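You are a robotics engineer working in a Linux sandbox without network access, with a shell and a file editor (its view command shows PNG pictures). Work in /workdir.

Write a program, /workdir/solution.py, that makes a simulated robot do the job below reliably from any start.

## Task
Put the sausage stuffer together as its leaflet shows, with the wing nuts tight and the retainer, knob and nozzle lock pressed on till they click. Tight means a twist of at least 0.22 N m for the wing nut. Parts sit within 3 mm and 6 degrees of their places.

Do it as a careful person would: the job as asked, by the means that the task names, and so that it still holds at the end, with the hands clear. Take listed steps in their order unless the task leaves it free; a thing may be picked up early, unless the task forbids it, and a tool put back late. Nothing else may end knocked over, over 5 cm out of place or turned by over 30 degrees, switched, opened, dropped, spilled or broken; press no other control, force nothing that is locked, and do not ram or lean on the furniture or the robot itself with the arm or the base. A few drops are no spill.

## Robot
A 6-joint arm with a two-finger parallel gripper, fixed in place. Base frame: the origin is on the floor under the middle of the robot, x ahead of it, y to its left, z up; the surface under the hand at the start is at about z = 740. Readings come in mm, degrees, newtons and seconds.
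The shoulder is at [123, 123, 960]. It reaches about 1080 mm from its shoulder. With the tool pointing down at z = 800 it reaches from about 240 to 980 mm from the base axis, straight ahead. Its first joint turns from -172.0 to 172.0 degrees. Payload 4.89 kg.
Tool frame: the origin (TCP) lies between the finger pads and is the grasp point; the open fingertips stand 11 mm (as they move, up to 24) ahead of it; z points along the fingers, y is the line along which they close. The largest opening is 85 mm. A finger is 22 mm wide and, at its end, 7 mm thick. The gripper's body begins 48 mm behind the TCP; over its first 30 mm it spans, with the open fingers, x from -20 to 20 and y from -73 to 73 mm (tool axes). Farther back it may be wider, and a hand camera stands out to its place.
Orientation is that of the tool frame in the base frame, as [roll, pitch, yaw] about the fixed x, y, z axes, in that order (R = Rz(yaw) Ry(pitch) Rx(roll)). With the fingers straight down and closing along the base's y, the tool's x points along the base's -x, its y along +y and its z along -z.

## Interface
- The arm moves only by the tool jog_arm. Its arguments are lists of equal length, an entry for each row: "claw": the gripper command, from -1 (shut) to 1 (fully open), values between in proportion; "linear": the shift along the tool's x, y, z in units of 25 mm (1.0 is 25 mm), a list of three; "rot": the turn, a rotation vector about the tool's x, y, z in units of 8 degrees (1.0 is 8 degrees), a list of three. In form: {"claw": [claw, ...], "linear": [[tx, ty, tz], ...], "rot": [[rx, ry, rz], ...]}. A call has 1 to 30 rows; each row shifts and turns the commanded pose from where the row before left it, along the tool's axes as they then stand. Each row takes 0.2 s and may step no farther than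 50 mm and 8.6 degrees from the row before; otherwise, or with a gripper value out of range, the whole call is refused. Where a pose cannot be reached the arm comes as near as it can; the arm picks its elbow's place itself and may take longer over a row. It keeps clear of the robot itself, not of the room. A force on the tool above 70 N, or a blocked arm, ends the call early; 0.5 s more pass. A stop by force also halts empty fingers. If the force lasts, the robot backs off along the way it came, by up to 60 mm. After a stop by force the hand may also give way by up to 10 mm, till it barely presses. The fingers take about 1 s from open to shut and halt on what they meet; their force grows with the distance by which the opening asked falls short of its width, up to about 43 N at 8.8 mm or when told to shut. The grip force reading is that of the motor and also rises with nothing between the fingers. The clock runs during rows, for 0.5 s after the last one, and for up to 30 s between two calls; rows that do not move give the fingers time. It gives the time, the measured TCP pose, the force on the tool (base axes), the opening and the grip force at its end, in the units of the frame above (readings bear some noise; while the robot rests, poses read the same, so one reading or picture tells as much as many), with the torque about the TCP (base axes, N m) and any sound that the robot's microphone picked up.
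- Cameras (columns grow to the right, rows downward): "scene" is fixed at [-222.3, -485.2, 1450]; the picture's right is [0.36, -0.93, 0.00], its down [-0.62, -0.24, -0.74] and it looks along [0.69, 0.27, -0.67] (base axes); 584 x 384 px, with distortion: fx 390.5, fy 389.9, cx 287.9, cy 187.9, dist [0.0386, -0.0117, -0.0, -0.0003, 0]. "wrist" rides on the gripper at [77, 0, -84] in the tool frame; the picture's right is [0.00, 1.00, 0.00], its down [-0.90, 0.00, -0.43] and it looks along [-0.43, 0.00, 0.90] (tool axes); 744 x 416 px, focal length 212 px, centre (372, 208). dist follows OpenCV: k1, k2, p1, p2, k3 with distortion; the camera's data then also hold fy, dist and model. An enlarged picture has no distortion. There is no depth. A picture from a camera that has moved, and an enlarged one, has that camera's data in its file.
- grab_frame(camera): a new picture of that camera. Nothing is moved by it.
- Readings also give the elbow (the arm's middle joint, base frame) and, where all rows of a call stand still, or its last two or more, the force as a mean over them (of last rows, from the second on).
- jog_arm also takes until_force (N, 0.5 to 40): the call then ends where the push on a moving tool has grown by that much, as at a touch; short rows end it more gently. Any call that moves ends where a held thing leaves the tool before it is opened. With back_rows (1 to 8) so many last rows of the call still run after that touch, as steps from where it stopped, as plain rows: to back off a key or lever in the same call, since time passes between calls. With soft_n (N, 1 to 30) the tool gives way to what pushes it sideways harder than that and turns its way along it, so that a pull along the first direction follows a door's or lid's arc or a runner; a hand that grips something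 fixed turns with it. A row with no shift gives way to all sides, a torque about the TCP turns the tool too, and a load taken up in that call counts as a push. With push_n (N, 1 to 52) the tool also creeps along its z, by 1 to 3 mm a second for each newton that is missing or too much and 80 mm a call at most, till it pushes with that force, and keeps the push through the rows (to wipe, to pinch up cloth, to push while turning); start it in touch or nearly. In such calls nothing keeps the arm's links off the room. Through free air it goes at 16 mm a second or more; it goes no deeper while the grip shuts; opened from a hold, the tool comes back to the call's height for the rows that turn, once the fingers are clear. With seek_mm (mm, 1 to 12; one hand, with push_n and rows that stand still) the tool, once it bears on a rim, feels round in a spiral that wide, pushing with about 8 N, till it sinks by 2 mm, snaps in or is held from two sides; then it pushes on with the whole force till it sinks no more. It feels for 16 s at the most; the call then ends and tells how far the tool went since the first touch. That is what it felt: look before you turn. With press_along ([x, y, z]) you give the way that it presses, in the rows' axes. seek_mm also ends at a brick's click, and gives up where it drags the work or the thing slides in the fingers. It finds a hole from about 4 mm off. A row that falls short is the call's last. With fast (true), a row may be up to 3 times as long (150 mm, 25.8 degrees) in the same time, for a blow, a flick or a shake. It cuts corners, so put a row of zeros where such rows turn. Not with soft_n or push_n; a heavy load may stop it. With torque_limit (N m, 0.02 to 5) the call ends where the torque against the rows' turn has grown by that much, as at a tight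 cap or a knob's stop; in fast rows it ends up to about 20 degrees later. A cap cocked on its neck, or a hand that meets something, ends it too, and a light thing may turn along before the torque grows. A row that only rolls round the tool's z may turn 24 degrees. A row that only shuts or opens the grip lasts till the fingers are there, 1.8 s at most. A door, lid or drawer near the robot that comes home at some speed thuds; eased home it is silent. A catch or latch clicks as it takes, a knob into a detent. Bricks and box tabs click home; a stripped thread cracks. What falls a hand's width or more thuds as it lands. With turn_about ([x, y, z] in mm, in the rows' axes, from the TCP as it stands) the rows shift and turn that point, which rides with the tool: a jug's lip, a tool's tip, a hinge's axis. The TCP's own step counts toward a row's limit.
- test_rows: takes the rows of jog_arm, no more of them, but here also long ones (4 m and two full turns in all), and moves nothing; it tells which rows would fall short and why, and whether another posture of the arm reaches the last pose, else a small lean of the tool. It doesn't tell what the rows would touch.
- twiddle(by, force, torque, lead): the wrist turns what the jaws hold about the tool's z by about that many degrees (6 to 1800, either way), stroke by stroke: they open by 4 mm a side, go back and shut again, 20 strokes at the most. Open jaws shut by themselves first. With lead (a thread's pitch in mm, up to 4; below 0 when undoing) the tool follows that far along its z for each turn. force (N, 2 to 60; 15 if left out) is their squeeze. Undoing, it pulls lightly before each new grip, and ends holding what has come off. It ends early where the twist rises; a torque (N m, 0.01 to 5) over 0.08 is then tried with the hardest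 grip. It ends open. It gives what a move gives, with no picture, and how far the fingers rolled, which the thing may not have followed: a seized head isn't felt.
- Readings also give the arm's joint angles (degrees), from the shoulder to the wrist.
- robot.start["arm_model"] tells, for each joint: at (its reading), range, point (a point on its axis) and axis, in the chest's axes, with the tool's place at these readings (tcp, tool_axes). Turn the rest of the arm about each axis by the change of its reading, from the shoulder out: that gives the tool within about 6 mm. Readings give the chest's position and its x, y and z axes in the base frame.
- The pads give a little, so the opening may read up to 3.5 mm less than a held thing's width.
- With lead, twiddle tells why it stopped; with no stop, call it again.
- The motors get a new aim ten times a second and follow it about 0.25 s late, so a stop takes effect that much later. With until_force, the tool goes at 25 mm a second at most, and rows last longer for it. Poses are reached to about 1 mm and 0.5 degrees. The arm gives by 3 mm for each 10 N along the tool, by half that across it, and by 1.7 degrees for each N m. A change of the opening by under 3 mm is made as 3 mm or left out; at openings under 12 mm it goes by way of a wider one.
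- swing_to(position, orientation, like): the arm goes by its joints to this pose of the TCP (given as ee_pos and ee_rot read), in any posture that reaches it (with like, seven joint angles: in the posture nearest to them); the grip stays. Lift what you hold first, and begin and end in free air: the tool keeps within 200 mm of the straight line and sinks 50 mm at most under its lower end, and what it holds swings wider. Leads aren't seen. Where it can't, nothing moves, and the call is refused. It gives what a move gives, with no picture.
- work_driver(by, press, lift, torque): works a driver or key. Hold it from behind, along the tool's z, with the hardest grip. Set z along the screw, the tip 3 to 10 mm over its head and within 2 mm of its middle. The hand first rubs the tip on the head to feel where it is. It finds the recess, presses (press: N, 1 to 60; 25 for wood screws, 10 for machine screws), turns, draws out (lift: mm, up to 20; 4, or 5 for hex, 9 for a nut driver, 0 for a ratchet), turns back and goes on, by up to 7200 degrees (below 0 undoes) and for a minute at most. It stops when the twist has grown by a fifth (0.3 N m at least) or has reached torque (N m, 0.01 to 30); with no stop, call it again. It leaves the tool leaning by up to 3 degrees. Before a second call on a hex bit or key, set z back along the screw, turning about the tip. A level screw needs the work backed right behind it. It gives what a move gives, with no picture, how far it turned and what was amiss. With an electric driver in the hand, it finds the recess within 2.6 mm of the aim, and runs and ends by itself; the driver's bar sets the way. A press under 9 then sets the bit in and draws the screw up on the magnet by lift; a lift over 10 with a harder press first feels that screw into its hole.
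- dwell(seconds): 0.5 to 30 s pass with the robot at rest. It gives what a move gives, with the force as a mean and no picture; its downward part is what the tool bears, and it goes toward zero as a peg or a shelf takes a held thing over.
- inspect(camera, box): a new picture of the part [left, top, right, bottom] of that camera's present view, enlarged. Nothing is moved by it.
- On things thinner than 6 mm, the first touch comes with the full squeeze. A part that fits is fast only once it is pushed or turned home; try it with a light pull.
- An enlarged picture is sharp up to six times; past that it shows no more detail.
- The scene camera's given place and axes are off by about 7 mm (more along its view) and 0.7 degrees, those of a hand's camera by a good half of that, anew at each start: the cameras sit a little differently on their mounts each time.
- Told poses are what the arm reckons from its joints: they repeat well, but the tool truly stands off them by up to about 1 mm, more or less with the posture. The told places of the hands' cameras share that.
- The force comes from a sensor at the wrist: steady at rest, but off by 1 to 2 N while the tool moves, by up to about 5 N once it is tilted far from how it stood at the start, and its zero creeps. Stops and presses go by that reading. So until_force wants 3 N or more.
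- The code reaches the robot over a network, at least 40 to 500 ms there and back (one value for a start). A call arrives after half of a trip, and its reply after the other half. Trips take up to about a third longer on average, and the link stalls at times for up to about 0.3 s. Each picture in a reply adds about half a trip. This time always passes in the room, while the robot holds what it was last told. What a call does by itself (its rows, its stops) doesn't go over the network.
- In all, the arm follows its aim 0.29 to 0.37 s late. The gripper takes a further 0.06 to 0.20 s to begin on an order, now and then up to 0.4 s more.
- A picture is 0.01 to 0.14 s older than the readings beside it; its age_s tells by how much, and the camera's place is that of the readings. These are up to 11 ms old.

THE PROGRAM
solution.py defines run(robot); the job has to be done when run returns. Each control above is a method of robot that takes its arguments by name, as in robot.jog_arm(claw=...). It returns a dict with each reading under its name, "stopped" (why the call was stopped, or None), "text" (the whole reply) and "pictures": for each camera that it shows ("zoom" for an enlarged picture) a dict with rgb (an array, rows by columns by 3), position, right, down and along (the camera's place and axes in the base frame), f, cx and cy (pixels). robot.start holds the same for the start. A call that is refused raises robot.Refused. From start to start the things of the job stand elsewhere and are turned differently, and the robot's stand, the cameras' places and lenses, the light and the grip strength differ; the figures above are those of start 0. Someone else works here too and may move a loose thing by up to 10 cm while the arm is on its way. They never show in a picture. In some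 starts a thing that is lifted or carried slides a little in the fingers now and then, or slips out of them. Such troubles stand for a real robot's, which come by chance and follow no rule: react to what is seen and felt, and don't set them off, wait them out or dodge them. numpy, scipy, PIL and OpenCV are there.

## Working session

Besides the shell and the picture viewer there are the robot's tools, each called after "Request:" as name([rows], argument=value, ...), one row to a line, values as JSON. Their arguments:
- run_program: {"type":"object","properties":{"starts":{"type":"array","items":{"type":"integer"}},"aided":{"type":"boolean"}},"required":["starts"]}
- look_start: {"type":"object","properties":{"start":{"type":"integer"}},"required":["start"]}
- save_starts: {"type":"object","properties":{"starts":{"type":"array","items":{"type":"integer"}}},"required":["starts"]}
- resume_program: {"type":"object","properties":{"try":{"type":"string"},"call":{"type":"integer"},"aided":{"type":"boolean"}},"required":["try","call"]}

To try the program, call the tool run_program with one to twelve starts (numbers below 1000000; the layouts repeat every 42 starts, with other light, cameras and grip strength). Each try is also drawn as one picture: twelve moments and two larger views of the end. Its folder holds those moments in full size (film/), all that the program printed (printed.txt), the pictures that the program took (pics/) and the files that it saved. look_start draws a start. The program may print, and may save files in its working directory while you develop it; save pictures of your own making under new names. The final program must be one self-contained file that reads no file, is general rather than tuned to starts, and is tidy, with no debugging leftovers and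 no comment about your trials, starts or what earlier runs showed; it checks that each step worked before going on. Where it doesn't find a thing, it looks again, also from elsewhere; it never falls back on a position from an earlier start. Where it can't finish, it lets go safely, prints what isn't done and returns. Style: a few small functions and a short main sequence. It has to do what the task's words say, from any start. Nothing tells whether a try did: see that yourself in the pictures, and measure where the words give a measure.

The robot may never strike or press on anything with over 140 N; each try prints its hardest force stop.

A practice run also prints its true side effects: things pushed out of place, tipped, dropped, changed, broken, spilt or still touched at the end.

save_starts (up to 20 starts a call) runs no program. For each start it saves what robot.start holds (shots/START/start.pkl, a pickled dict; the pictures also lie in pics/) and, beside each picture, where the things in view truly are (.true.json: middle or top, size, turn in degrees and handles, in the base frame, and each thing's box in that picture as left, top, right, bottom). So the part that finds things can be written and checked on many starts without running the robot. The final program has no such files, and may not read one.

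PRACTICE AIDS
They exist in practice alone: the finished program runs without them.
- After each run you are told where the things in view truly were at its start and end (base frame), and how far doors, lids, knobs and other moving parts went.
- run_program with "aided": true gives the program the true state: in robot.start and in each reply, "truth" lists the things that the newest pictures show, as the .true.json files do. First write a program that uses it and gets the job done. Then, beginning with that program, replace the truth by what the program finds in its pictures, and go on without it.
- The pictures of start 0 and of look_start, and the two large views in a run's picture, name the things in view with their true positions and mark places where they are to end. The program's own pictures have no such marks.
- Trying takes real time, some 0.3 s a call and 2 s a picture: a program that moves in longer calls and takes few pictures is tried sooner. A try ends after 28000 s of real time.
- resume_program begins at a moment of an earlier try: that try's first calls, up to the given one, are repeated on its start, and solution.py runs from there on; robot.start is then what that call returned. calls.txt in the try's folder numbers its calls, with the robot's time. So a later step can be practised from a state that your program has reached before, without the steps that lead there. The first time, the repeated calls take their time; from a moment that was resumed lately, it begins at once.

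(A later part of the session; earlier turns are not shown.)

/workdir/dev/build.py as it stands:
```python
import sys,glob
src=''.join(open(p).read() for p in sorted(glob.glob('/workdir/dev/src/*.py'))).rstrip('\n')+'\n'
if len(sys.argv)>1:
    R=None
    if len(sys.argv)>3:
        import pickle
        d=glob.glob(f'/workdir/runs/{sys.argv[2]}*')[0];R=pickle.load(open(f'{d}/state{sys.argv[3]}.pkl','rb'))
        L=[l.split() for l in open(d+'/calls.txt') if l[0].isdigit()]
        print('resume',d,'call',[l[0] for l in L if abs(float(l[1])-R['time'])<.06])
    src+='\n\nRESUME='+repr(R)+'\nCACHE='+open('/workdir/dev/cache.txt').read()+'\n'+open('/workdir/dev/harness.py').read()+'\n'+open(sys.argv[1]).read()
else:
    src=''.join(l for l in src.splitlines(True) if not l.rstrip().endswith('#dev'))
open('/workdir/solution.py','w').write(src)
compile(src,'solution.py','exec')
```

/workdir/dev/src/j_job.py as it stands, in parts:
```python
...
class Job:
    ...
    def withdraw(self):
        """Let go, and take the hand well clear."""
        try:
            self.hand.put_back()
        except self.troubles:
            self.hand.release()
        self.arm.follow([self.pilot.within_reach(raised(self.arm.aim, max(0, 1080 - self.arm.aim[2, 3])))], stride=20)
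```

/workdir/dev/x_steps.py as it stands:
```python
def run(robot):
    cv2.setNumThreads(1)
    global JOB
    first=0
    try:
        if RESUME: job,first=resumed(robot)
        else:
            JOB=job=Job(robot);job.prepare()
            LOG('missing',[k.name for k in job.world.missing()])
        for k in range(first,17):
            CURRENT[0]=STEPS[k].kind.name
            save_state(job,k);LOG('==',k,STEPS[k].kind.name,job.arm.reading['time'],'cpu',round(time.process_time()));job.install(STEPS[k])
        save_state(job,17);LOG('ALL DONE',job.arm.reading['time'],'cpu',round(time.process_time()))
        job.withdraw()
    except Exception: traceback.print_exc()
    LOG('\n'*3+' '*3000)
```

```bash
cd /workdir/dev; for s in 0 5 14; do echo "--- $s"; cut -c1-170 ../runs/032_start$s/printed.txt | grep -v "slid\|confirm\|found" | sed -n '/== flat/,$p' | grep -v "^ *$" | awk '/== flat|== on end/{p=1} / lay/{p=0} p' | head -42; done
```

```text
--- 0
== flat 213.9
  #16 locate washer 0.97 moved [ 0.2 -0.1  0.7] tilt 0.0 at [382.5 -95.   -5.6] TRUE-est [ 0.2 -0.4 -0.2] tilt 0/0
  plan True 8.8 w 24 tilt 0 origin in tool [ 0.   -0.   24.24]
  at pick -1.1 [ 0.18 -0.01  0.45] [-0.5, 1.3, 3.4] 23.2 40.4
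  #18 watch [0.89 0.  ] [ 0.4 -0.2 -0.9 -0.1 -0.3 -0. ] gap 23.2 40.4 TRUE-est [ 0.  -0.5  0.5] tilt 0/0
  #19 watch [0.94 0.89] [ 0.1  0.  -0.2 -0.1  0.3 -0. ] gap 23.2 40.4 TRUE-est [-0.4  0.1  0.3] tilt 0/0
  #20 watch [0.96 0.91] [-0.   0.   0.  -0.   0.2 -0. ] gap 23.2 40.1 TRUE-est [-0.  -0.5  0.8] tilt 0/0
  lower -0.7 at [ 62.4  -0.3 174.3] off [-0.44 -0.09] [0.1, 0.3, 0.1] False 23.2 None
  #21 locate washer 0.96 moved [0.1 0.5 1.2] tilt 0.0 at [ 61.6  -0.3 157.7] TRUE-est [ 0.2 -0.5 -0.3] tilt 0/0
RESULT True
  #24 locate washer 0.95 moved [0.2 0.5 0.7] tilt 0.0 at [ 189.5 -180.5    2.8] TRUE-est [ 0.2 -0.4 -0.6] tilt 0/0
== flat 332.6
  #30 locate washer 0.96 moved [0.1 0.2 1.2] tilt 0.0 at [383.2 -95.6  -5.1] TRUE-est [ 0.1 -0.3 -0.7] tilt 0/0
  plan True 8.9 w 24 tilt 0 origin in tool [-0.   -0.   24.24]
  at pick -1.1 [-0.1  -0.03  0.57] [-0.4, 0.3, 2.7] 23.5 40.6
  #32 watch [0.86 0.82] [-0.1 -0.2 -0.5  0.1 -0.8 -0. ] gap 23.5 40.1 TRUE-est [ 0.2 -0.3  0.5] tilt 0/0
  #33 watch [0.94 0.88] [ 0.3 -0.  -0.4  0.   0.4  0. ] gap 23.5 39.6 TRUE-est [ 0.1 -0.6  0.6] tilt 0/0
  #34 watch [0.97 0.92] [ 0.2  0.  -0.3 -0.2  0.4 -0. ] gap 23.5 40.6 TRUE-est [-0.  -0.4  0.9] tilt 0/0
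  lower 8.8 at [-61.9   0.3 183.8] off [ 0.17 -0.34] [0.2, 0.5, 0.0] True 23.5 None
  #35 watch [0.95 0.9 ] [ 0.3  0.  -0.4  0.   0.6  0. ] gap 23.5 40.0 TRUE-est [ 0.6 -0.3  1.2] tilt 0/0
  lower 9.7 at [-62.7   0.9 184.7] off [ 0.17 -0.14] [-0.1, 1.1, 0.5] True 23.5 None
  lower 10.2 at [-61.7   1.3 185.2] off [ 0.17 -0.27] [-0.3, 1.0, -0.2] True 23.5 None
  lower 9.1 at [-61.3  -0.1 184.1] off [-0.    0.46] [-0.2, 1.3, -0.1] True 23.5 None
  lower 9.4 at [-61.1  -0.7 184.4] off [-0.17 -0.14] [0.7, 0.8, 0.4] True 23.5 None
  lower -1.4 at [-62.2  -0.9 173.6] off [ 0.07 -0.1 ] [-0.2, -0.2, 0.5] False 23.5 None
  #36 locate washer 0.96 moved [ 0.2 -0.   1. ] tilt 0.0 at [-62.1   0.1 157.5] TRUE-est [ 0.5 -0.7 -0.1] tilt 0/0
RESULT True
  #39 locate nozzle lock 0.94 moved [0.  0.4 1.3] tilt 0.0 at [ 307.8 -174.9   -4.9] unseen
== on end 489.3
  #45 locate nozzle lock 0.96 moved [-0.2 -0.   0.5] tilt 90.7 at [391.2 -95.   13.3] unseen
  plan False 4.3 w 25 tilt 37 origin in tool [-12.94  -3.5   25.39]
  at pick -5.5 [ 0.38 -0.32 -0.23] [1.6, 0.6, -1.6] 24.9 40.7
  #47 watch [0.82 0.72] [-1.  -0.  -0.2 -0.9 -0.  -1.3] gap 24.9 41.4 unseen
  #48 watch [0.82 0.77] [-0.  -0.1  0.   0.2 -0.   0.3] gap 24.9 41.5 unseen
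  #49 watch [0.82 0.77] [ 0.2 -0.2 -0.3  0.9  0.7  1.3] gap 24.9 40.7 unseen
  lower 1.0 at [384.4 -98.3  -5.3] off [ 0.17 -0.39] [-0.6, -0.9, 2.5] True 24.9 None
  #50 locate nozzle lock 0.82 moved [-0.4 -1.2  1. ] tilt 0.0 at [385.4 -98.1  -5.3] unseen
RESULT 0.00011597188055565952 551.2
--- 5
== flat 254.3
  #8 locate washer 0.97 moved [-0.  -0.   1.1] tilt 0.0 at [240.7  -9.4  -4.8] TRUE-est [ 0.8  0.3 -0.8] tilt 0/0
  plan True 8.8 w 24 tilt 0 origin in tool [ 0.    0.   24.24]
  at pick -1.1 [ 0.06 -0.45  0.37] [-0.1, 0.0, 3.0] 23.2 30.7
  #10 watch [0.9  0.86] [-0.  -0.3 -0.7  0.  -0.4 -0. ] gap 23.2 30.5 TRUE-est [-0.1 -0.4  0.3] tilt 0/0
  #11 watch [0.95 0.91] [ 0.2 -0.  -0.2  0.   0.2  0. ] gap 23.2 30.6 TRUE-est [0.1 0.2 0.2] tilt 0/0
  #12 watch [0.97 0.92] [-0.   0.  -0.  -0.1  0.1 -0. ] gap 23.2 30.5 TRUE-est [0.6 0.2 0.9] tilt 0/0
  lower -1.0 at [ 61.8  -0.4 174. ] off [-0.17  0.43] [0.0, 0.0, 0.3] False 23.2 None
  #13 locate washer 0.97 moved [-0.1  0.1  0.6] tilt 0.0 at [ 62.   -0.2 157.1] TRUE-est [0.1 0.3 0.3] tilt 0/0
RESULT True
  #15 locate washer 0.96 moved [-0.4  0.6  0.7] tilt 0.0 at [ 199.8 -175.8    3.1] TRUE-est [-0.4 -0.3 -0.6] tilt 0/0
== flat 390.2
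  #21 locate washer 0.97 moved [ 0.1 -0.1  0.9] tilt 0.0 at [240.  -10.1  -5. ] TRUE-est [-0.3  0.2 -0.6] tilt 0/0
  plan True 8.8 w 24 tilt 0 origin in tool [ 0.   -0.   24.24]
  at pick -1.1 [0.35 0.55 0.46] [-0.9, 0.4, 2.9] 24.0 30.4
  #23 watch [0.9 0. ] [ 0.7 -0.3 -0.8  0.1 -0.6  0. ] gap 24.0 30.1 TRUE-est [-0.6 -0.3  0.3] tilt 0/0
  #24 watch [0.96 0.9 ] [ 0.2 -0.  -0.2 -0.   0.4  0. ] gap 24.0 30.9 TRUE-est [-0.5 -0.2  1. ] tilt 0/0
  #25 watch [0.96 0.91] [ 0.1  0.  -0.1  0.   0.3  0. ] gap 24.0 30.3 TRUE-est [-0.5 -0.3  0.6] tilt 0/0
  lower -1.1 at [-61.8   0.7 173.9] off [ 0.38 -0.64] [0.2, 0.1, 0.8] False 24.0 None
  #26 locate washer 0.97 moved [-0.7  0.8  0.9] tilt 0.0 at [-62.1  -1.  157.4] TRUE-est [-0.  -0.1 -0.2] tilt 0/0
RESULT True
  #29 locate nozzle lock 0.93 moved [0.  0.1 1.3] tilt 0.0 at [359.9 -20.4  -4.5] unseen
== on end 532.0
  #35 locate nozzle lock 0.94 moved [0.3 0.4 0.9] tilt 91.0 at [373.7 -81.4  14. ] unseen
  plan False 4.3 w 25 tilt 37 origin in tool [-12.94   3.5   25.39]
  at pick -5.5 [-0.36  0.    0.24] [-1.1, 0.1, 0.7] 24.8 31.1
  #37 watch [0.83 0.77] [-1.4 -0.1  0.1 -0.4  0.2 -0.6] gap 24.8 30.6 unseen
  #38 watch [0.83 0.78] [ 0.2 -0.1 -0.2  0.5 -0.2  0.7] gap 24.8 30.6 unseen
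  #39 watch [0.84 0.79] [-1.8 -0.1  1.2  0.6  1.2  0.8] gap 24.8 30.8 unseen
  lower 4.8 at [365.6 -81.8  -1.2] off [-0.44 -0.36] [1.1, -0.5, 1.2] True 24.8 None
  #40 locate nozzle lock 0.94 moved [-1.1 -1.   1. ] tilt 0.0 at [366.5 -81.8  -5.1] unseen
RESULT 0.00011499034752567934 594.4
--- 14
== flat 199.8
  #10 locate washer 0.97 moved [-0.1 -0.   0.7] tilt 0.0 at [407.2   8.   -5.3] TRUE-est [ 0.7  0.2 -0.4] tilt 0/0
  plan True 8.9 w 24 tilt 0 origin in tool [ 0.    0.   24.24]
  at pick -1.1 [ 0.11 -0.46  0.31] [-0.2, 0.4, 2.2] 23.2 25.2
  #12 watch [0.86 0.82] [ 0.6 -0.  -1.4 -0.2  0.2  0. ] gap 23.2 25.0 TRUE-est [-0.1 -0.5  0.3] tilt 0/0
  #13 watch [0.92 0.87] [-0.  -0.   0.   0.3  0.  -0. ] gap 23.2 25.3 TRUE-est [-0.1  0.1  0.3] tilt 0/0
  #14 watch [0.97 0.92] [-0.2 -0.   0.3  0.3 -0.2 -0. ] gap 23.2 25.0 TRUE-est [ 0.3 -0.   0.2] tilt 0/0
  lower 8.4 at [ 62.    0.4 183.4] off [ 0.28 -0.29] [-0.2, 0.1, -0.2] True 23.2 None
  #15 watch [0.95 0.9 ] [-0.3 -0.   0.4  0.6 -0.1 -0. ] gap 23.2 25.1 TRUE-est [ 0.2 -0.3  0.2] tilt 0/0
  lower 9.6 at [ 61.3   0.5 184.6] off [-0.15  0.17] [-1.0, 0.3, -0.2] True 23.2 None
  lower 9.4 at [ 61.9   0.8 184.4] off [0.18 0.37] [-1.0, 1.3, 0.3] True 23.2 None
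  lower 9.4 at [ 62.8   0.3 184.4] off [0.08 0.07] [0.2, 0.6, -0.4] True 23.2 None
  lower -0.9 at [ 62.4  -0.9 174.1] off [0.08 0.31] [0.3, 0.7, 0.3] False 23.2 None
  #16 locate washer 0.97 moved [-0.2  0.1  0.5] tilt 0.0 at [ 62.   -0.2 157. ] TRUE-est [0.6 0.4 0.3] tilt 0/0
RESULT True
  #19 locate washer 0.95 moved [-0.4  0.2  1.6] tilt 0.0 at [ 210.8 -176.9    3.4] TRUE-est [ 0.5 -0.3 -1. ] tilt 0/0
== flat 341.8
  #25 locate washer 0.97 moved [-0.  -0.1  0.6] tilt 0.0 at [408.5   7.8  -5.4] TRUE-est [ 0.7  0.1 -0.3] tilt 0/0
  plan True 8.9 w 24 tilt 0 origin in tool [ 0.    0.   24.24]
  at pick -1.1 [-0.36  0.25  0.1 ] [-0.3, 1.0, 2.1] 23.2 25.5
  #27 watch [0.86 0.  ] [ 0.6 -0.  -1.3 -0.1  0.3 -0. ] gap 23.2 24.7 TRUE-est [0.7 0.1 0.3] tilt 0/0
  #28 watch [0.93 0.88] [-0.1 -0.   0.1  0.1 -0.  -0. ] gap 23.2 24.5 TRUE-est [-0.1 -0.   0.3] tilt 0/0
  #29 watch [0.97 0.92] [-0.3 -0.   0.3  0.1 -0.4  0. ] gap 23.2 25.3 TRUE-est [-0.4 -0.6  0.2] tilt 0/0
  lower -0.9 at [-62.1  -0.1 174.1] off [-0.03  0.18] [-0.6, 0.7, -0.7] False 23.2 None
  #30 locate washer 0.96 moved [-0.7  0.4  0.8] tilt 0.0 at [-61.8  -0.8 157.3] TRUE-est [ 0.4  0.4 -0.1] tilt 0/0
RESULT True
  #32 locate nozzle lock 0.94 moved [0.1 0.2 1.7] tilt 0.0 at [ 402.6 -215.    -4.6] unseen
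== on end 462.1
  #38 locate nozzle lock 0.96 moved [ 0.1 -0.   0.4] tilt 90.5 at [411.   13.8  13.5] unseen
  plan False 4.3 w 25 tilt 37 origin in tool [-12.94  -3.5   25.39]
  at pick -5.5 [ 0.27 -0.09  0.03] [-0.6, 2.0, -0.8] 24.8 25.4
  #40 watch [0.82 0.77] [-1.1  0.2  0.2 -0.6 -0.1 -0.8] gap 24.8 25.9 unseen
  #41 watch [0.83 0.78] [ 0.3 -0.1 -0.3  0.5  0.1  0.7] gap 24.8 24.9 unseen
  #42 watch [0.82 0.64] [ 0.5 -0.1 -0.5  0.7  0.7  1. ] gap 24.8 25.0 unseen
  lower 0.8 at [410.5   7.2  -5.2] off [0.13 0.32] [-0.9, -1.0, 2.0] False 24.8 None
  #43 locate nozzle lock 0.94 moved [ 1.  -0.3  1.2] tilt 0.0 at [410.3   8.3  -4.8] unseen
RESULT 0.00011524679305142631 516.4
```

```bash
cd /workdir/dev; cp -r src src_033
python3 - <<'EOF'
s=open('x_steps.py').read()
s=s.replace("""        job.withdraw()
    except Exception: traceback.print_exc()
""","""    except Exception: traceback.print_exc()
    JOB.withdraw()
""")
open('x_steps.py','w').write(s)
EOF
python3 names.py; python3 build.py x_steps.py
```

```text
no such attribute: set()
```

Request:
run_program(starts=[20,21,22,23,24,25,26,27,28,29], aided=true)

```text
start 20: the program ran to its end; ended at 2498 s after 1619 calls; force stops 0; side effects: none; picture: runs/033_start20/film.png
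truly, at the start (base frame, mm): outlet cup middle [742.0, -226.0, 774.0], turned -135.0 degrees; gasket middle [777.0, -35.0, 760.0], turned -135.0 degrees; plunger middle [839.0, -303.0, 839.0], turned -114.0 degrees; piston seal middle [717.0, -95.0, 761.0], turned -135.0 degrees; barrel middle [898.0, -185.0, 810.0], turned 113.0 degrees; cross head middle [823.0, -137.0, 756.0], turned -135.0 degrees; guide bush middle [373.0, -556.0, 760.0], turned -122.0 degrees; washer middle [363.0, -434.0, 759.0], turned -135.0 degrees; washer middle [314.0, -484.0, 759.0], turned -135.0 degrees; steel nozzle middle [241.0, -616.0, 758.0], turned 76.0 degrees; wide nozzle middle [448.0, -674.0, 792.0], turned 7.0 degrees; thin nozzle middle [556.0, -596.0, 782.0], turned 59.0 degrees; retainer disc middle [586.0, -145.0, 753.0], turned -111.0 degrees; wing nut middle [429.0, -423.0, 748.0], turned 88.0 degrees; wing nut middle [387.0, -750.0, 758.0], turned 114.0 degrees; palm knob middle [468.0, -519.0, 768.0], turned 3.0 degrees
truly, at the end (base frame, mm): outlet cup middle [619.0, -407.0, 779.0], turned -135.0 degrees; plunger middle [629.0, -416.0, 881.0], turned -111.0 degrees; barrel middle [629.0, -417.0, 852.0], turned -177.0 degrees; cross head middle [629.0, -416.0, 918.0], turned -135.0 degrees; guide bush middle [629.0, -416.0, 925.0], turned -120.0 degrees; washer middle [673.0, -372.0, 926.0], turned 166.0 degrees; washer middle [584.0, -461.0, 926.0], turned 177.0 degrees; steel nozzle middle [567.0, -354.0, 770.0], turned -134.0 degrees; wide nozzle middle [636.0, -307.0, 797.0], turned 30.0 degrees; thin nozzle middle [519.0, -423.0, 787.0], turned 92.0 degrees; wing nut middle [585.0, -460.0, 938.0], turned 140.0 degrees; wing nut middle [672.0, -373.0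, 938.0], turned -114.0 degrees; palm knob middle [629.0, -416.0, 975.0], turned 0.0 degrees; nozzle lock middle [597.0, -385.0, 795.0], turned -135.0 degrees; stuffer base middle [611.0, -399.0, 841.0], turned -135.0 degrees; nozzle board middle [388.0, -586.0, 753.0], turned -135.0 degrees

start 21: the program ran to its end; ended at 2334 s after 1584 calls; force stops 0; side effects: none; picture: runs/033_start21/film.png
truly, at the start (base frame, mm): outlet cup middle [695.0, -34.0, 774.0], turned -136.0 degrees; gasket middle [734.0, 157.0, 760.0], turned -136.0 degrees; plunger middle [772.0, -115.0, 839.0], turned -136.0 degrees; piston seal middle [672.0, 98.0, 761.0], turned -136.0 degrees; barrel middle [823.0, -8.0, 810.0], turned 28.0 degrees; cross head middle [777.0, 53.0, 756.0], turned -136.0 degrees; guide bush middle [351.0, -364.0, 760.0], turned 134.0 degrees; washer middle [332.0, -240.0, 759.0], turned -137.0 degrees; washer middle [281.0, -288.0, 759.0], turned -137.0 degrees; steel nozzle middle [330.0, -574.0, 757.0], turned -34.0 degrees; wide nozzle middle [308.0, -429.0, 792.0], turned 161.0 degrees; thin nozzle middle [394.0, -286.0, 782.0], turned -169.0 degrees; retainer disc middle [613.0, 41.0, 755.0], turned -136.0 degrees; wing nut middle [511.0, -410.0, 758.0], turned -16.0 degrees; wing nut middle [190.0, -368.0, 758.0], turned 78.0 degrees; palm knob middle [452.0, -373.0, 768.0], turned 27.0 degrees
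truly, at the end (base frame, mm): outlet cup middle [583.0, -229.0, 779.0], turned -135.0 degrees; plunger middle [593.0, -239.0, 881.0], turned -141.0 degrees; barrel middle [593.0, -239.0, 852.0], turned 102.0 degrees; cross head middle [593.0, -239.0, 918.0], turned -135.0 degrees; guide bush middle [593.0, -239.0, 925.0], turned 132.0 degrees; washer middle [550.0, -284.0, 926.0], turned -168.0 degrees; washer middle [637.0, -195.0, 926.0], turned -170.0 degrees; steel nozzle middle [531.0, -177.0, 770.0], turned -135.0 degrees; wide nozzle middle [600.0, -130.0, 797.0], turned 107.0 degrees; thin nozzle middle [484.0, -246.0, 787.0], turned -60.0 degrees; wing nut middle [549.0, -283.0, 938.0], turned -145.0 degrees; wing nut middle [637.0, -196.0, 938.0], turned 38.0 degrees; palm knob middle [593.0, -239.0, 975.0], turned 23.0 degrees; nozzle lock middle [561.0, -207.0, 795.0], turned -135.0 degrees; stuffer base middle [576.0, -222.0, 841.0], turned -135.0 degrees; nozzle board middle [353.0, -393.0, 753.0], turned -137.0 degrees

start 22: the program ran to its end; ended at 2115 s after 1458 calls; force stops 0; side effects: none; picture: runs/033_start22/film.png
truly, at the start (base frame, mm): outlet cup middle [813.0, -226.0, 774.0], turned -135.0 degrees; gasket middle [848.0, -35.0, 760.0], turned -135.0 degrees; plunger middle [892.0, -271.0, 839.0], turned -143.0 degrees; piston seal middle [788.0, -95.0, 761.0], turned -135.0 degrees; barrel middle [960.0, -198.0, 810.0], turned -112.0 degrees; cross head middle [894.0, -137.0, 756.0], turned -135.0 degrees; guide bush middle [500.0, -714.0, 760.0], turned 26.0 degrees; washer middle [434.0, -434.0, 759.0], turned -135.0 degrees; washer middle [385.0, -484.0, 759.0], turned -135.0 degrees; steel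 nozzle middle [375.0, -611.0, 762.0], turned -167.0 degrees; wide nozzle middle [406.0, -708.0, 792.0], turned -87.0 degrees; thin nozzle middle [586.0, -612.0, 782.0], turned -13.0 degrees; retainer disc middle [655.0, -152.0, 753.0], turned -103.0 degrees; wing nut middle [488.0, -477.0, 758.0], turned 9.0 degrees; wing nut middle [335.0, -499.0, 758.0], turned -129.0 degrees; palm knob middle [638.0, -557.0, 759.0], turned 133.0 degrees
truly, at the end (base frame, mm): outlet cup middle [690.0, -407.0, 779.0], turned -135.0 degrees; plunger middle [700.0, -416.0, 881.0], turned -154.0 degrees; barrel middle [700.0, -417.0, 852.0], turned -2.0 degrees; cross head middle [699.0, -417.0, 918.0], turned -135.0 degrees; guide bush middle [700.0, -417.0, 925.0], turned 30.0 degrees; washer middle [743.0, -373.0, 926.0], turned -140.0 degrees; washer middle [655.0, -461.0, 926.0], turned -156.0 degrees; steel nozzle middle [637.0, -355.0, 771.0], turned -135.0 degrees; wide nozzle middle [706.0, -307.0, 797.0], turned -142.0 degrees; thin nozzle middle [590.0, -423.0, 787.0], turned 110.0 degrees; wing nut middle [743.0, -373.0, 938.0], turned -25.0 degrees; wing nut middle [655.0, -460.0, 938.0], turned -144.0 degrees; palm knob middle [700.0, -417.0, 975.0], turned 124.0 degrees; nozzle lock middle [667.0, -385.0, 795.0], turned -134.0 degrees; stuffer base middle [682.0, -399.0, 841.0], turned -135.0 degrees; nozzle board middle [459.0, -586.0, 753.0], turned -135.0 degrees

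start 23: the program ran to its end; ended at 3165 s after 1964 calls; force stops 0; side effects: none; picture: runs/033_start23/film.png
truly, at the start (base frame, mm): outlet cup middle [704.0, -220.0, 774.0], turned 23.0 degrees; gasket middle [706.0, -35.0, 760.0], turned -135.0 degrees; plunger middle [786.0, -183.0, 839.0], turned -51.0 degrees; piston seal middle [646.0, -95.0, 761.0], turned -135.0 degrees; barrel middle [893.0, -44.0, 766.0], turned -43.0 degrees; cross head middle [776.0, -73.0, 756.0], turned 36.0 degrees; guide bush middle [359.0, -631.0, 760.0], turned -2.0 degrees; washer middle [293.0, -434.0, 759.0], turned -135.0 degrees; washer middle [243.0, -484.0, 759.0], turned -135.0 degrees; steel nozzle middle [380.0, -708.0, 762.0], turned 108.0 degrees; wide nozzle middle [273.0, -594.0, 792.0], turned 112.0 degrees; thin nozzle middle [198.0, -723.0, 750.0], turned -75.0 degrees; retainer disc middle [612.0, -161.0, 755.0], turned 165.0 degrees; wing nut middle [452.0, -579.0, 758.0], turned 79.0 degrees; wing nut middle [208.0, -647.0, 758.0], turned -146.0 degrees; palm knob middle [368.0, -493.0, 768.0], turned -46.0 degrees
truly, at the end (base frame, mm): outlet cup middle [549.0, -406.0, 779.0], turned -135.0 degrees; plunger middle [559.0, -417.0, 881.0], turned -54.0 degrees; barrel middle [559.0, -416.0, 852.0], turned 54.0 degrees; cross head middle [559.0, -416.0, 918.0], turned 45.0 degrees; guide bush middle [558.0, -417.0, 925.0], turned -11.0 degrees; washer middle [602.0, -373.0, 926.0], turned -125.0 degrees; washer middle [514.0, -460.0, 926.0], turned -98.0 degrees; steel nozzle middle [496.0, -354.0, 770.0], turned -135.0 degrees; wide nozzle middle [564.0, -307.0, 797.0], turned 65.0 degrees; thin nozzle middle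 [448.0, -423.0, 787.0], turned 82.0 degrees; wing nut middle [602.0, -373.0, 938.0], turned -11.0 degrees; wing nut middle [514.0, -460.0, 938.0], turned -173.0 degrees; palm knob middle [559.0, -417.0, 975.0], turned -48.0 degrees; nozzle lock middle [526.0, -384.0, 795.0], turned -134.0 degrees; stuffer base middle [540.0, -399.0, 841.0], turned -135.0 degrees; stuffer leaflet middle [710.0, -568.0, 873.0], turned -135.0 degrees

start 24: the program ran to its end; ended at 1778 s after 1373 calls; force stops 0; side effects: none; picture: runs/033_start24/film.png
truly, at the start (base frame, mm): outlet cup middle [678.0, -118.0, 774.0], turned 54.0 degrees; gasket middle [706.0, 36.0, 760.0], turned -135.0 degrees; plunger middle [747.0, -216.0, 839.0], turned 35.0 degrees; piston seal middle [646.0, -24.0, 761.0], turned -135.0 degrees; barrel middle [870.0, -141.0, 810.0], turned -141.0 degrees; cross head middle [793.0, -6.0, 756.0], turned -126.0 degrees; guide bush middle [325.0, -528.0, 760.0], turned 75.0 degrees; washer middle [293.0, -363.0, 759.0], turned -135.0 degrees; washer middle [243.0, -413.0, 759.0], turned -135.0 degrees; steel nozzle middle [399.0, -561.0, 762.0], turned 153.0 degrees; wide nozzle middle [312.0, -633.0, 792.0], turned -40.0 degrees; thin nozzle middle [498.0, -522.0, 782.0], turned -27.0 degrees; retainer disc middle [554.0, -58.0, 755.0], turned 35.0 degrees; wing nut middle [432.0, -426.0, 748.0], turned -27.0 degrees; wing nut middle [149.0, -550.0, 749.0], turned 179.0 degrees; palm knob middle [371.0, -485.0, 768.0], turned -44.0 degrees
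truly, at the end (base frame, mm): outlet cup middle [547.0, -335.0, 779.0], turned -134.0 degrees; plunger middle [557.0, -345.0, 881.0], turned 42.0 degrees; piston seal middle [667.0, -116.0, 753.0], turned -153.0 degrees; barrel middle [871.0, -141.0, 810.0], turned -141.0 degrees; cross head middle [794.0, -6.0, 756.0], turned -126.0 degrees; guide bush middle [325.0, -528.0, 760.0], turned 75.0 degrees; washer middle [293.0, -363.0, 759.0], turned -135.0 degrees; washer middle [243.0, -413.0, 759.0], turned -135.0 degrees; steel nozzle middle [399.0, -561.0, 762.0], turned 153.0 degrees; wide nozzle middle [312.0, -633.0, 792.0], turned -40.0 degrees; thin nozzle middle [498.0, -522.0, 782.0], turned -27.0 degrees; retainer disc middle [555.0, -59.0, 755.0], turned 35.0 degrees; wing nut middle [432.0, -426.0, 748.0], turned -27.0 degrees; wing nut middle [149.0, -550.0, 749.0], turned 179.0 degrees; palm knob middle [371.0, -485.0, 768.0], turned -44.0 degrees; nozzle lock middle [284.0, -479.0, 758.0], turned 171.0 degrees

start 25: the program ran to its end; ended at 2857 s after 1661 calls; force stops 0; side effects: none; picture: runs/033_start25/film.png
truly, at the start (base frame, mm): outlet cup middle [778.0, -120.0, 774.0], turned -135.0 degrees; gasket middle [812.0, 71.0, 760.0], turned -135.0 degrees; plunger middle [900.0, -158.0, 839.0], turned -13.0 degrees; piston seal middle [752.0, 11.0, 761.0], turned -135.0 degrees; barrel middle [981.0, -103.0, 810.0], turned -157.0 degrees; cross head middle [858.0, -31.0, 756.0], turned -135.0 degrees; guide bush middle [421.0, -479.0, 760.0], turned -74.0 degrees; washer middle [399.0, -328.0, 759.0], turned -135.0 degrees; washer middle [349.0, -378.0, 759.0], turned -135.0 degrees; steel nozzle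 middle [275.0, -437.0, 761.0], turned -44.0 degrees; wide nozzle middle [442.0, -575.0, 792.0], turned 120.0 degrees; thin nozzle middle [472.0, -366.0, 782.0], turned 150.0 degrees; retainer disc middle [639.0, -24.0, 754.0], turned 6.0 degrees; wing nut middle [580.0, -466.0, 758.0], turned -140.0 degrees; wing nut middle [467.0, -526.0, 758.0], turned -64.0 degrees; palm knob middle [532.0, -503.0, 768.0], turned 36.0 degrees
truly, at the end (base frame, mm): outlet cup middle [654.0, -300.0, 779.0], turned -135.0 degrees; plunger middle [664.0, -310.0, 881.0], turned -16.0 degrees; barrel middle [664.0, -310.0, 852.0], turned 107.0 degrees; cross head middle [664.0, -310.0, 918.0], turned 45.0 degrees; guide bush middle [664.0, -310.0, 925.0], turned -85.0 degrees; washer middle [707.0, -267.0, 926.0], turned -143.0 degrees; washer middle [619.0, -354.0, 926.0], turned -140.0 degrees; steel nozzle middle [601.0, -248.0, 770.0], turned -135.0 degrees; wide nozzle middle [670.0, -201.0, 797.0], turned 149.0 degrees; thin nozzle middle [554.0, -317.0, 787.0], turned -175.0 degrees; wing nut middle [708.0, -267.0, 938.0], turned -54.0 degrees; wing nut middle [620.0, -354.0, 938.0], turned -86.0 degrees; palm knob middle [664.0, -310.0, 975.0], turned 31.0 degrees; nozzle lock middle [632.0, -278.0, 795.0], turned -135.0 degrees; stuffer base middle [646.0, -293.0, 841.0], turned -135.0 degrees; stuffer leaflet middle [816.0, -462.0, 873.0], turned -135.0 degrees

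start 26: the program ran to its end; ended at 2627 s after 1782 calls; force stops 0; side effects: none; picture: runs/033_start26/film.png
truly, at the start (base frame, mm): outlet cup middle [742.0, -226.0, 774.0], turned -135.0 degrees; gasket middle [777.0, -35.0, 760.0], turned -135.0 degrees; plunger middle [957.0, -207.0, 839.0], turned 95.0 degrees; piston seal middle [717.0, -95.0, 761.0], turned -135.0 degrees; barrel middle [848.0, -222.0, 810.0], turned -16.0 degrees; cross head middle [823.0, -137.0, 756.0], turned -135.0 degrees; guide bush middle [398.0, -774.0, 760.0], turned 82.0 degrees; washer middle [363.0, -434.0, 759.0], turned -135.0 degrees; washer middle [314.0, -484.0, 759.0], turned -135.0 degrees; steel nozzle middle [280.0, -538.0, 761.0], turned -144.0 degrees; wide nozzle middle [360.0, -679.0, 792.0], turned 6.0 degrees; thin nozzle middle [532.0, -624.0, 782.0], turned 130.0 degrees; retainer disc middle [659.0, -153.0, 755.0], turned -135.0 degrees; wing nut middle [407.0, -380.0, 747.0], turned 122.0 degrees; wing nut middle [379.0, -621.0, 758.0], turned -70.0 degrees; palm knob middle [459.0, -585.0, 768.0], turned 59.0 degrees
truly, at the end (base frame, mm): outlet cup middle [618.0, -406.0, 779.0], turned -135.0 degrees; barrel middle [628.0, -416.0, 852.0], turned 53.0 degrees; cross head middle [629.0, -417.0, 918.0], turned -135.0 degrees; guide bush middle [629.0, -417.0, 935.0], turned -121.0 degrees; washer middle [585.0, -461.0, 926.0], turned -113.0 degrees; washer middle [672.0, -373.0, 926.0], turned -141.0 degrees; steel nozzle middle [566.0, -354.0, 770.0], turned -135.0 degrees; wide nozzle middle [634.0, -307.0, 797.0], turned -37.0 degrees; thin nozzle middle [519.0, -423.0, 787.0], turned -116.0 degrees; wing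 nut middle [585.0, -460.0, 938.0], turned 156.0 degrees; wing nut middle [672.0, -373.0, 938.0], turned -159.0 degrees; palm knob middle [628.0, -416.0, 975.0], turned 53.0 degrees; nozzle lock middle [596.0, -384.0, 795.0], turned -135.0 degrees; stuffer base middle [611.0, -399.0, 841.0], turned -135.0 degrees; nozzle board middle [388.0, -586.0, 753.0], turned -135.0 degrees; stuffer leaflet middle [790.0, -567.0, 873.0], turned -135.0 degrees

start 27: the program ran to its end; ended at 2717 s after 1717 calls; force stops 0; side effects: none; picture: runs/033_start27/film.png
truly, at the start (base frame, mm): outlet cup middle [741.0, -143.0, 774.0], turned -136.0 degrees; gasket middle [779.0, 48.0, 760.0], turned -136.0 degrees; plunger middle [847.0, -219.0, 839.0], turned 171.0 degrees; piston seal middle [718.0, -11.0, 761.0], turned -136.0 degrees; barrel middle [922.0, -145.0, 810.0], turned 21.0 degrees; cross head middle [858.0, -27.0, 756.0], turned 36.0 degrees; guide bush middle [375.0, -676.0, 760.0], turned 90.0 degrees; washer middle [363.0, -364.0, 759.0], turned -135.0 degrees; washer middle [314.0, -413.0, 759.0], turned -135.0 degrees; steel nozzle middle [282.0, -485.0, 761.0], turned 18.0 degrees; wide nozzle middle [346.0, -522.0, 792.0], turned 48.0 degrees; thin nozzle middle [499.0, -386.0, 760.0], turned 115.0 degrees; retainer disc middle [681.0, -65.0, 755.0], turned 64.0 degrees; wing nut middle [379.0, -302.0, 748.0], turned -66.0 degrees; wing nut middle [456.0, -626.0, 758.0], turned 97.0 degrees; palm knob middle [501.0, -465.0, 768.0], turned 142.0 degrees
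truly, at the end (base frame, mm): outlet cup middle [618.0, -335.0, 779.0], turned -135.0 degrees; plunger middle [629.0, -345.0, 881.0], turned 169.0 degrees; barrel middle [628.0, -345.0, 852.0], turned 127.0 degrees; cross head middle [629.0, -345.0, 918.0], turned 45.0 degrees; guide bush middle [629.0, -345.0, 925.0], turned 90.0 degrees; washer middle [672.0, -302.0, 926.0], turned -144.0 degrees; washer middle [585.0, -389.0, 926.0], turned -154.0 degrees; steel nozzle middle [565.0, -284.0, 770.0], turned -134.0 degrees; wide nozzle middle [635.0, -236.0, 797.0], turned -13.0 degrees; thin nozzle middle [519.0, -352.0, 787.0], turned 89.0 degrees; wing nut middle [585.0, -390.0, 938.0], turned -85.0 degrees; wing nut middle [672.0, -302.0, 938.0], turned 124.0 degrees; palm knob middle [629.0, -345.0, 975.0], turned 132.0 degrees; nozzle lock middle [596.0, -313.0, 795.0], turned -134.0 degrees; stuffer base middle [611.0, -328.0, 841.0], turned -135.0 degrees; nozzle board middle [388.0, -516.0, 753.0], turned -135.0 degrees

start 28: the program ran to its end; ended at 2791 s after 1646 calls; force stops 0; side effects: none; picture: runs/033_start28/film.png
truly, at the start (base frame, mm): outlet cup middle [707.0, -191.0, 774.0], turned -135.0 degrees; gasket middle [742.0, 1.0, 760.0], turned -135.0 degrees; plunger middle [786.0, -270.0, 839.0], turned -135.0 degrees; piston seal middle [682.0, -60.0, 761.0], turned -135.0 degrees; barrel middle [887.0, -180.0, 810.0], turned 54.0 degrees; cross head middle [788.0, -102.0, 756.0], turned -135.0 degrees; guide bush middle [252.0, -627.0, 760.0], turned 147.0 degrees; washer middle [328.0, -399.0, 759.0], turned -135.0 degrees; washer middle [279.0, -448.0, 759.0], turned -135.0 degrees; steel nozzle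 middle [210.0, -567.0, 758.0], turned 109.0 degrees; wide nozzle middle [383.0, -627.0, 792.0], turned 131.0 degrees; thin nozzle middle [310.0, -763.0, 750.0], turned 106.0 degrees; retainer disc middle [557.0, -118.0, 754.0], turned 108.0 degrees; wing nut middle [426.0, -423.0, 748.0], turned 35.0 degrees; wing nut middle [359.0, -517.0, 758.0], turned -135.0 degrees; palm knob middle [435.0, -569.0, 768.0], turned -5.0 degrees
truly, at the end (base frame, mm): outlet cup middle [583.0, -371.0, 779.0], turned -134.0 degrees; plunger middle [593.0, -382.0, 881.0], turned -144.0 degrees; barrel middle [593.0, -381.0, 852.0], turned 6.0 degrees; cross head middle [593.0, -382.0, 918.0], turned -135.0 degrees; guide bush middle [593.0, -382.0, 925.0], turned 151.0 degrees; washer middle [637.0, -337.0, 926.0], turned -127.0 degrees; washer middle [549.0, -425.0, 926.0], turned -137.0 degrees; steel nozzle middle [530.0, -319.0, 771.0], turned -137.0 degrees; wide nozzle middle [599.0, -272.0, 797.0], turned 73.0 degrees; thin nozzle middle [483.0, -388.0, 787.0], turned -107.0 degrees; wing nut middle [549.0, -425.0, 938.0], turned -161.0 degrees; wing nut middle [637.0, -337.0, 938.0], turned 168.0 degrees; palm knob middle [593.0, -382.0, 975.0], turned -19.0 degrees; nozzle lock middle [560.0, -349.0, 795.0], turned -134.0 degrees; stuffer base middle [576.0, -364.0, 841.0], turned -135.0 degrees; stuffer leaflet middle [745.0, -533.0, 873.0], turned -135.0 degrees

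start 29: the program ran to its end; ended at 2071 s after 1253 calls; force stops 0; side effects: none; picture: runs/033_start29/film.png
truly, at the start (base frame, mm): outlet cup middle [995.0, -131.0, 774.0], turned 45.0 degrees; gasket middle [818.0, 14.0, 760.0], turned -135.0 degrees; plunger middle [851.0, -213.0, 839.0], turned 12.0 degrees; piston seal middle [758.0, -46.0, 761.0], turned -135.0 degrees; barrel middle [929.0, -191.0, 810.0], turned -135.0 degrees; cross head middle [862.0, -63.0, 756.0], turned 40.0 degrees; guide bush middle [512.0, -643.0, 760.0], turned 148.0 degrees; washer middle [385.0, -401.0, 759.0], turned -137.0 degrees; washer middle [334.0, -449.0, 759.0], turned -137.0 degrees; steel nozzle middle [281.0, -503.0, 761.0], turned -45.0 degrees; wide nozzle middle [307.0, -613.0, 792.0], turned -49.0 degrees; thin nozzle middle [518.0, -495.0, 782.0], turned -80.0 degrees; retainer disc middle [686.0, -67.0, 755.0], turned 161.0 degrees; wing nut middle [384.0, -342.0, 757.0], turned 163.0 degrees; wing nut middle [342.0, -538.0, 758.0], turned 136.0 degrees; palm knob middle [557.0, -548.0, 768.0], turned -84.0 degrees
truly, at the end (base frame, mm): outlet cup middle [654.0, -371.0, 779.0], turned -135.0 degrees; gasket middle [664.0, -381.0, 789.0], turned -100.0 degrees; plunger middle [664.0, -382.0, 881.0], turned 13.0 degrees; piston seal middle [743.0, -173.0, 753.0], turned 135.0 degrees; barrel middle [930.0, -191.0, 810.0], turned -135.0 degrees; cross head middle [863.0, -63.0, 756.0], turned 40.0 degrees; guide bush middle [512.0, -643.0, 760.0], turned 148.0 degrees; washer middle [385.0, -401.0, 759.0], turned -137.0 degrees; washer middle [334.0, -449.0, 759.0], turned -137.0 degrees; steel nozzle middle [281.0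, -503.0, 761.0], turned -45.0 degrees; wide nozzle middle [307.0, -613.0, 792.0], turned -49.0 degrees; thin nozzle middle [518.0, -495.0, 782.0], turned -80.0 degrees; retainer disc middle [687.0, -67.0, 755.0], turned 161.0 degrees; wing nut middle [384.0, -342.0, 757.0], turned 163.0 degrees; wing nut middle [342.0, -538.0, 758.0], turned 136.0 degrees; palm knob middle [557.0, -548.0, 768.0], turned -84.0 degrees
```

```bash
cd /workdir/dev; python3 sm.py 033 2>&1 | cut -c1-260 | head -90
```

```text
##### 033_start20
== 2 plunger 391.0 cpu 70
 #21 confirm plunger 0.75 moved [0.1 0.5 2.4] tilt 0.2 at [-228.8 69.2 -3.2] TRUE-est [-0.3 -0.8 -2.1] tilt 0/0
== 10 wing nut 1117.1 cpu 109
Trying again: the wing nut slipped out of the fingers.
 #85 confirm wing nut 0.83 moved [-0.3 -2.9 -4.1] tilt 91.8 at [ 154.6 -142.3 -10.7] TRUE-est [0.3 2.1 3.6] tilt 90/92
 #87 watch [0.87 0.82] [-2.7 -0. 3.1 -0.2 0. -0.1] gap 17.2 33.4 TRUE-est [ 0.4 -2.2 0. ] tilt 90/90
 slid 1.1 [-1.9 0. 1.6] 3.8
 #91 confirm wing nut 0.67 moved [ 0.5 -2.4 -6.2] tilt 90.9 at [ 298.6 -101.8 -1.8] TRUE-est [-0.2 2.2 4.6] tilt 90/91
== 11 wing nut 1653.6 cpu 127
Trying again: the wing nut slipped out of the fingers.
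 #112 confirm wing nut 0.85 moved [ 0.3 -2.9 -3.2] tilt 0.3 at [396. 6.1 -8.7] TRUE-est [-0.4 2.3 3.4] tilt 0/0
== 16 thin nozzle 2419.7 cpu 1
ALL DONE 2492.6 cpu 160
 0@226 1@316 2@391 3@458 4@564 5@703 6@819 7@896 8@978 9@1044 10@1117(2) 11@1654 12@2027 13@2121 14@2195 15@2339 16@2420
##### 033_start21
== 7 guide bush 854.8 cpu 85
 #60 locate guide bush 0.01 moved [ 0.1 0. 17.4] tilt 33.5 at [263.9 -81.7 13.7] TRUE-est [-43.1 50.9 -17.9] tilt 0/33
Trying again: the guide bush is not where it should be.
== 10 wing nut 1111.0 cpu 96
 #91 confirm wing nut 0.81 moved [-3.2 1.6 -5.6] tilt 90.5 at [170.6 56.4 -2.4] TRUE-est [ 3.5 -1.8 5.2] tilt 90/90
 slid 1.5 [1.1 0. 0.6] 3.1
 slid 1.3 [-0.2 0. -1.1] 3.4
== 11 wing nut 1520.3 cpu 106
 #111 confirm wing nut 0.89 moved [ 0.3 0.3 -2.4] tilt 88.4 at [ 382.7 -201.6 0. ] TRUE-est [-0.3 -0.4 2.2] tilt 90/88
== 16 thin nozzle 2246.5 cpu 1
ALL DONE 2330.0 cpu 128
 0@169 1@267 2@334 3@405 4@506(3) 5@662 6@779 7@855 8@980 9@1043 10@1111(2) 11@1520 12@1860 13@1958 14@2037 15@2166 16@2246
##### 033_start22
== 3 piston seal 384.5 cpu 79
 slid 1.1 [-0.3 0. -0.7] -1.8
== 4 retainer disc 475.8 cpu 8
 #33 confirm retainer disc 0.82 moved [0.8 0.1 0.9] tilt 21.9 at [-159. -216.2 -6.9] TRUE-est [-1.8 -1.4 -0.1] tilt 22/22
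== 10 wing nut 985.8 cpu 112
Trying again: there is no clear way for the arm.
Trying again: there is no clear way for the arm.
Trying again: there is no clear way for the arm.
Trying again: there is no clear way for the arm.
 #73 confirm wing nut 0.72 moved [-0.8 -1.3 2.8] tilt 90.5 at [ 316.5 -189.3 5.5] TRUE-est [ 0.5 1.3 -2.4] tilt 90/90
 #79 confirm wing nut 0.84 moved [ 1. -0.7 -2.2] tilt 88.6 at [263. -49.8 0.7] TRUE-est [-2. -0. 2.1] tilt 90/89
== 11 wing nut 1374.0 cpu 125
 #93 confirm wing nut 0.78 moved [-0.4 1. -2.4] tilt 88.2 at [ 185.4 -116.3 0.2] TRUE-est [-0.3 -2.1 2.5] tilt 90/88
 #99 confirm wing nut 0.87 moved [ 1.8 0.2 -1.5] tilt 0.3 at [ 213.9 -109. -7.5] TRUE-est [-2.6 -0.6 2.5] tilt 0/0
== 16 thin nozzle 2034.2 cpu 1
ALL DONE 2111.6 cpu 150
 0@154 1@250 2@318 3@384 4@476 5@612 6@718 7@791 8@863 9@924 10@986(3) 11@1374(3) 12@1680 13@1772 14@1839 15@1958 16@2034
##### 033_start23
== 3 piston seal 431.1 cpu 88
 #28 watch [0.86 0.82] [ 0.6 0.9 -1.4 -0.6 -1. 0.6] gap 34.8 3.8 TRUE-est [ 0.4 -1.4 1.7] tilt 0/0
== 5 barrel 674.8 cpu 102
 #41 watch [0.2 0.35] [-4.6 0.2 3.7 -0.1 18.2 -0. ] gap 49.2 30.4 TRUE-est [ -1.4 -1.8 -21.5] tilt 90/90
Trying again: the barrel does not sit in the fingers as it should.
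 #43 confirm barrel 0.06 moved [-0.3 0.3 0.4] tilt 90.3 at [-559.2 -26.2 36.1] TRUE-est [ -0.5 -1.8 -24.7] tilt 90/90
Trying again: the barrel has been moved.
== 7 guide bush 1030.5 cpu 124
 #61 locate guide bush 0.01 moved [ 3.3 1.7 18.6] tilt 57.3 at [296.9 10.1 17.6] TRUE-est [ 15.9 73.2 -18.1] tilt 0/57
Trying again: the guide bush is not where it should be.
== 10 wing nut 1338.1 cpu 140
 #98 watch [0.72 0.8 ] [ 1. -0. 2.7 0.4 0. -0. ] gap 4.8 30.9 TRUE-est [-0.6 -0.3 -2.4] tilt 0/0
 slid 2.4 [0.8 0. 2.9] 0.0
== 11 wing nut 1717.3 cpu 146
 #116 locate wing nut 0.68 moved [-0.5 -0.7 -1.9] tilt 93.6 at [222.6 47.5 1.5] TRUE-est [0.4 1.1 2.2] tilt 90/94
Trying again: the fingers did not get hold of the wing nut.
 #123 locate wing nut 0.03 moved [-1. -2.6 7.4] tilt 38.7 at [212.2 37. 3.9] TRUE-est [ -7.6 -28.5 -8.5] tilt 90/39
Trying again: the wing nut is not where it should be.
Trying again: the wing nut slipped out of the fingers.
== 12 palm knob 2482.0 cpu 178
 slid 1.1 [-0. 0. 1.6] -0.1
== 13 steel nozzle 2591.7 cpu 
 slid 3.6 [1.6 0. 2.8] -2.7
== 14 nozzle lock 2693.0 cpu 1
Trying again: the nozzle lock slipped out of the fingers.
== 16 thin nozzle 3066.0 cpu 2
ALL DONE 3159.7 cpu 203
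 0@170 1@277 2@352 3@431 4@534 5@675(2) 6@929(3) 7@1030 8@1180 9@1252 10@1338(2) 11@1717(5) 12@2482 13@2592 14@2693 15@2987 16@3066
##### 033_start24
 #3 locate wing nut 0.32 moved [ 0.4 -2.5 3.7] tilt 43.8 at [ -9.9 -87.6 -8.6] TRUE-est [ -64.9 -152.8 -5.6] tilt 90/44
 #4 locate wing nut 0.29 moved [ 1.9 3.4 -9.3] tilt 161.3 at [-16.9 -95. 1.9] TRUE-est [ -67.4 -159.2 0.5] tilt 90/161
== 3 piston seal 590.6 cpu 110
Traceback (most recent call last):
##### 033_start25
== 0 outlet cup 211.5 cpu 58
 #6 confirm outlet cup 0.86 moved [ 0.1 -0.3 -1.6] tilt 0.2 at [-214.8 -39.8 -7.6] TRUE-est [0.9 0. 2.7] tilt 0/0
== 5 barrel 753.8 cpu 87
Trying again: the barrel does not go in.
== 6 cross head 1111.9 cpu 104
 #58 confirm cross head 0.10 moved [-0.2 0.3 0.9] tilt 1.2 at [-335.2 -60.3 -5.1] TRUE-est [-59.8 -48.6 0.1] tilt 0/1
Trying again: the cross head has been moved.
== 10 wing nut 1504.6 cpu 117
```

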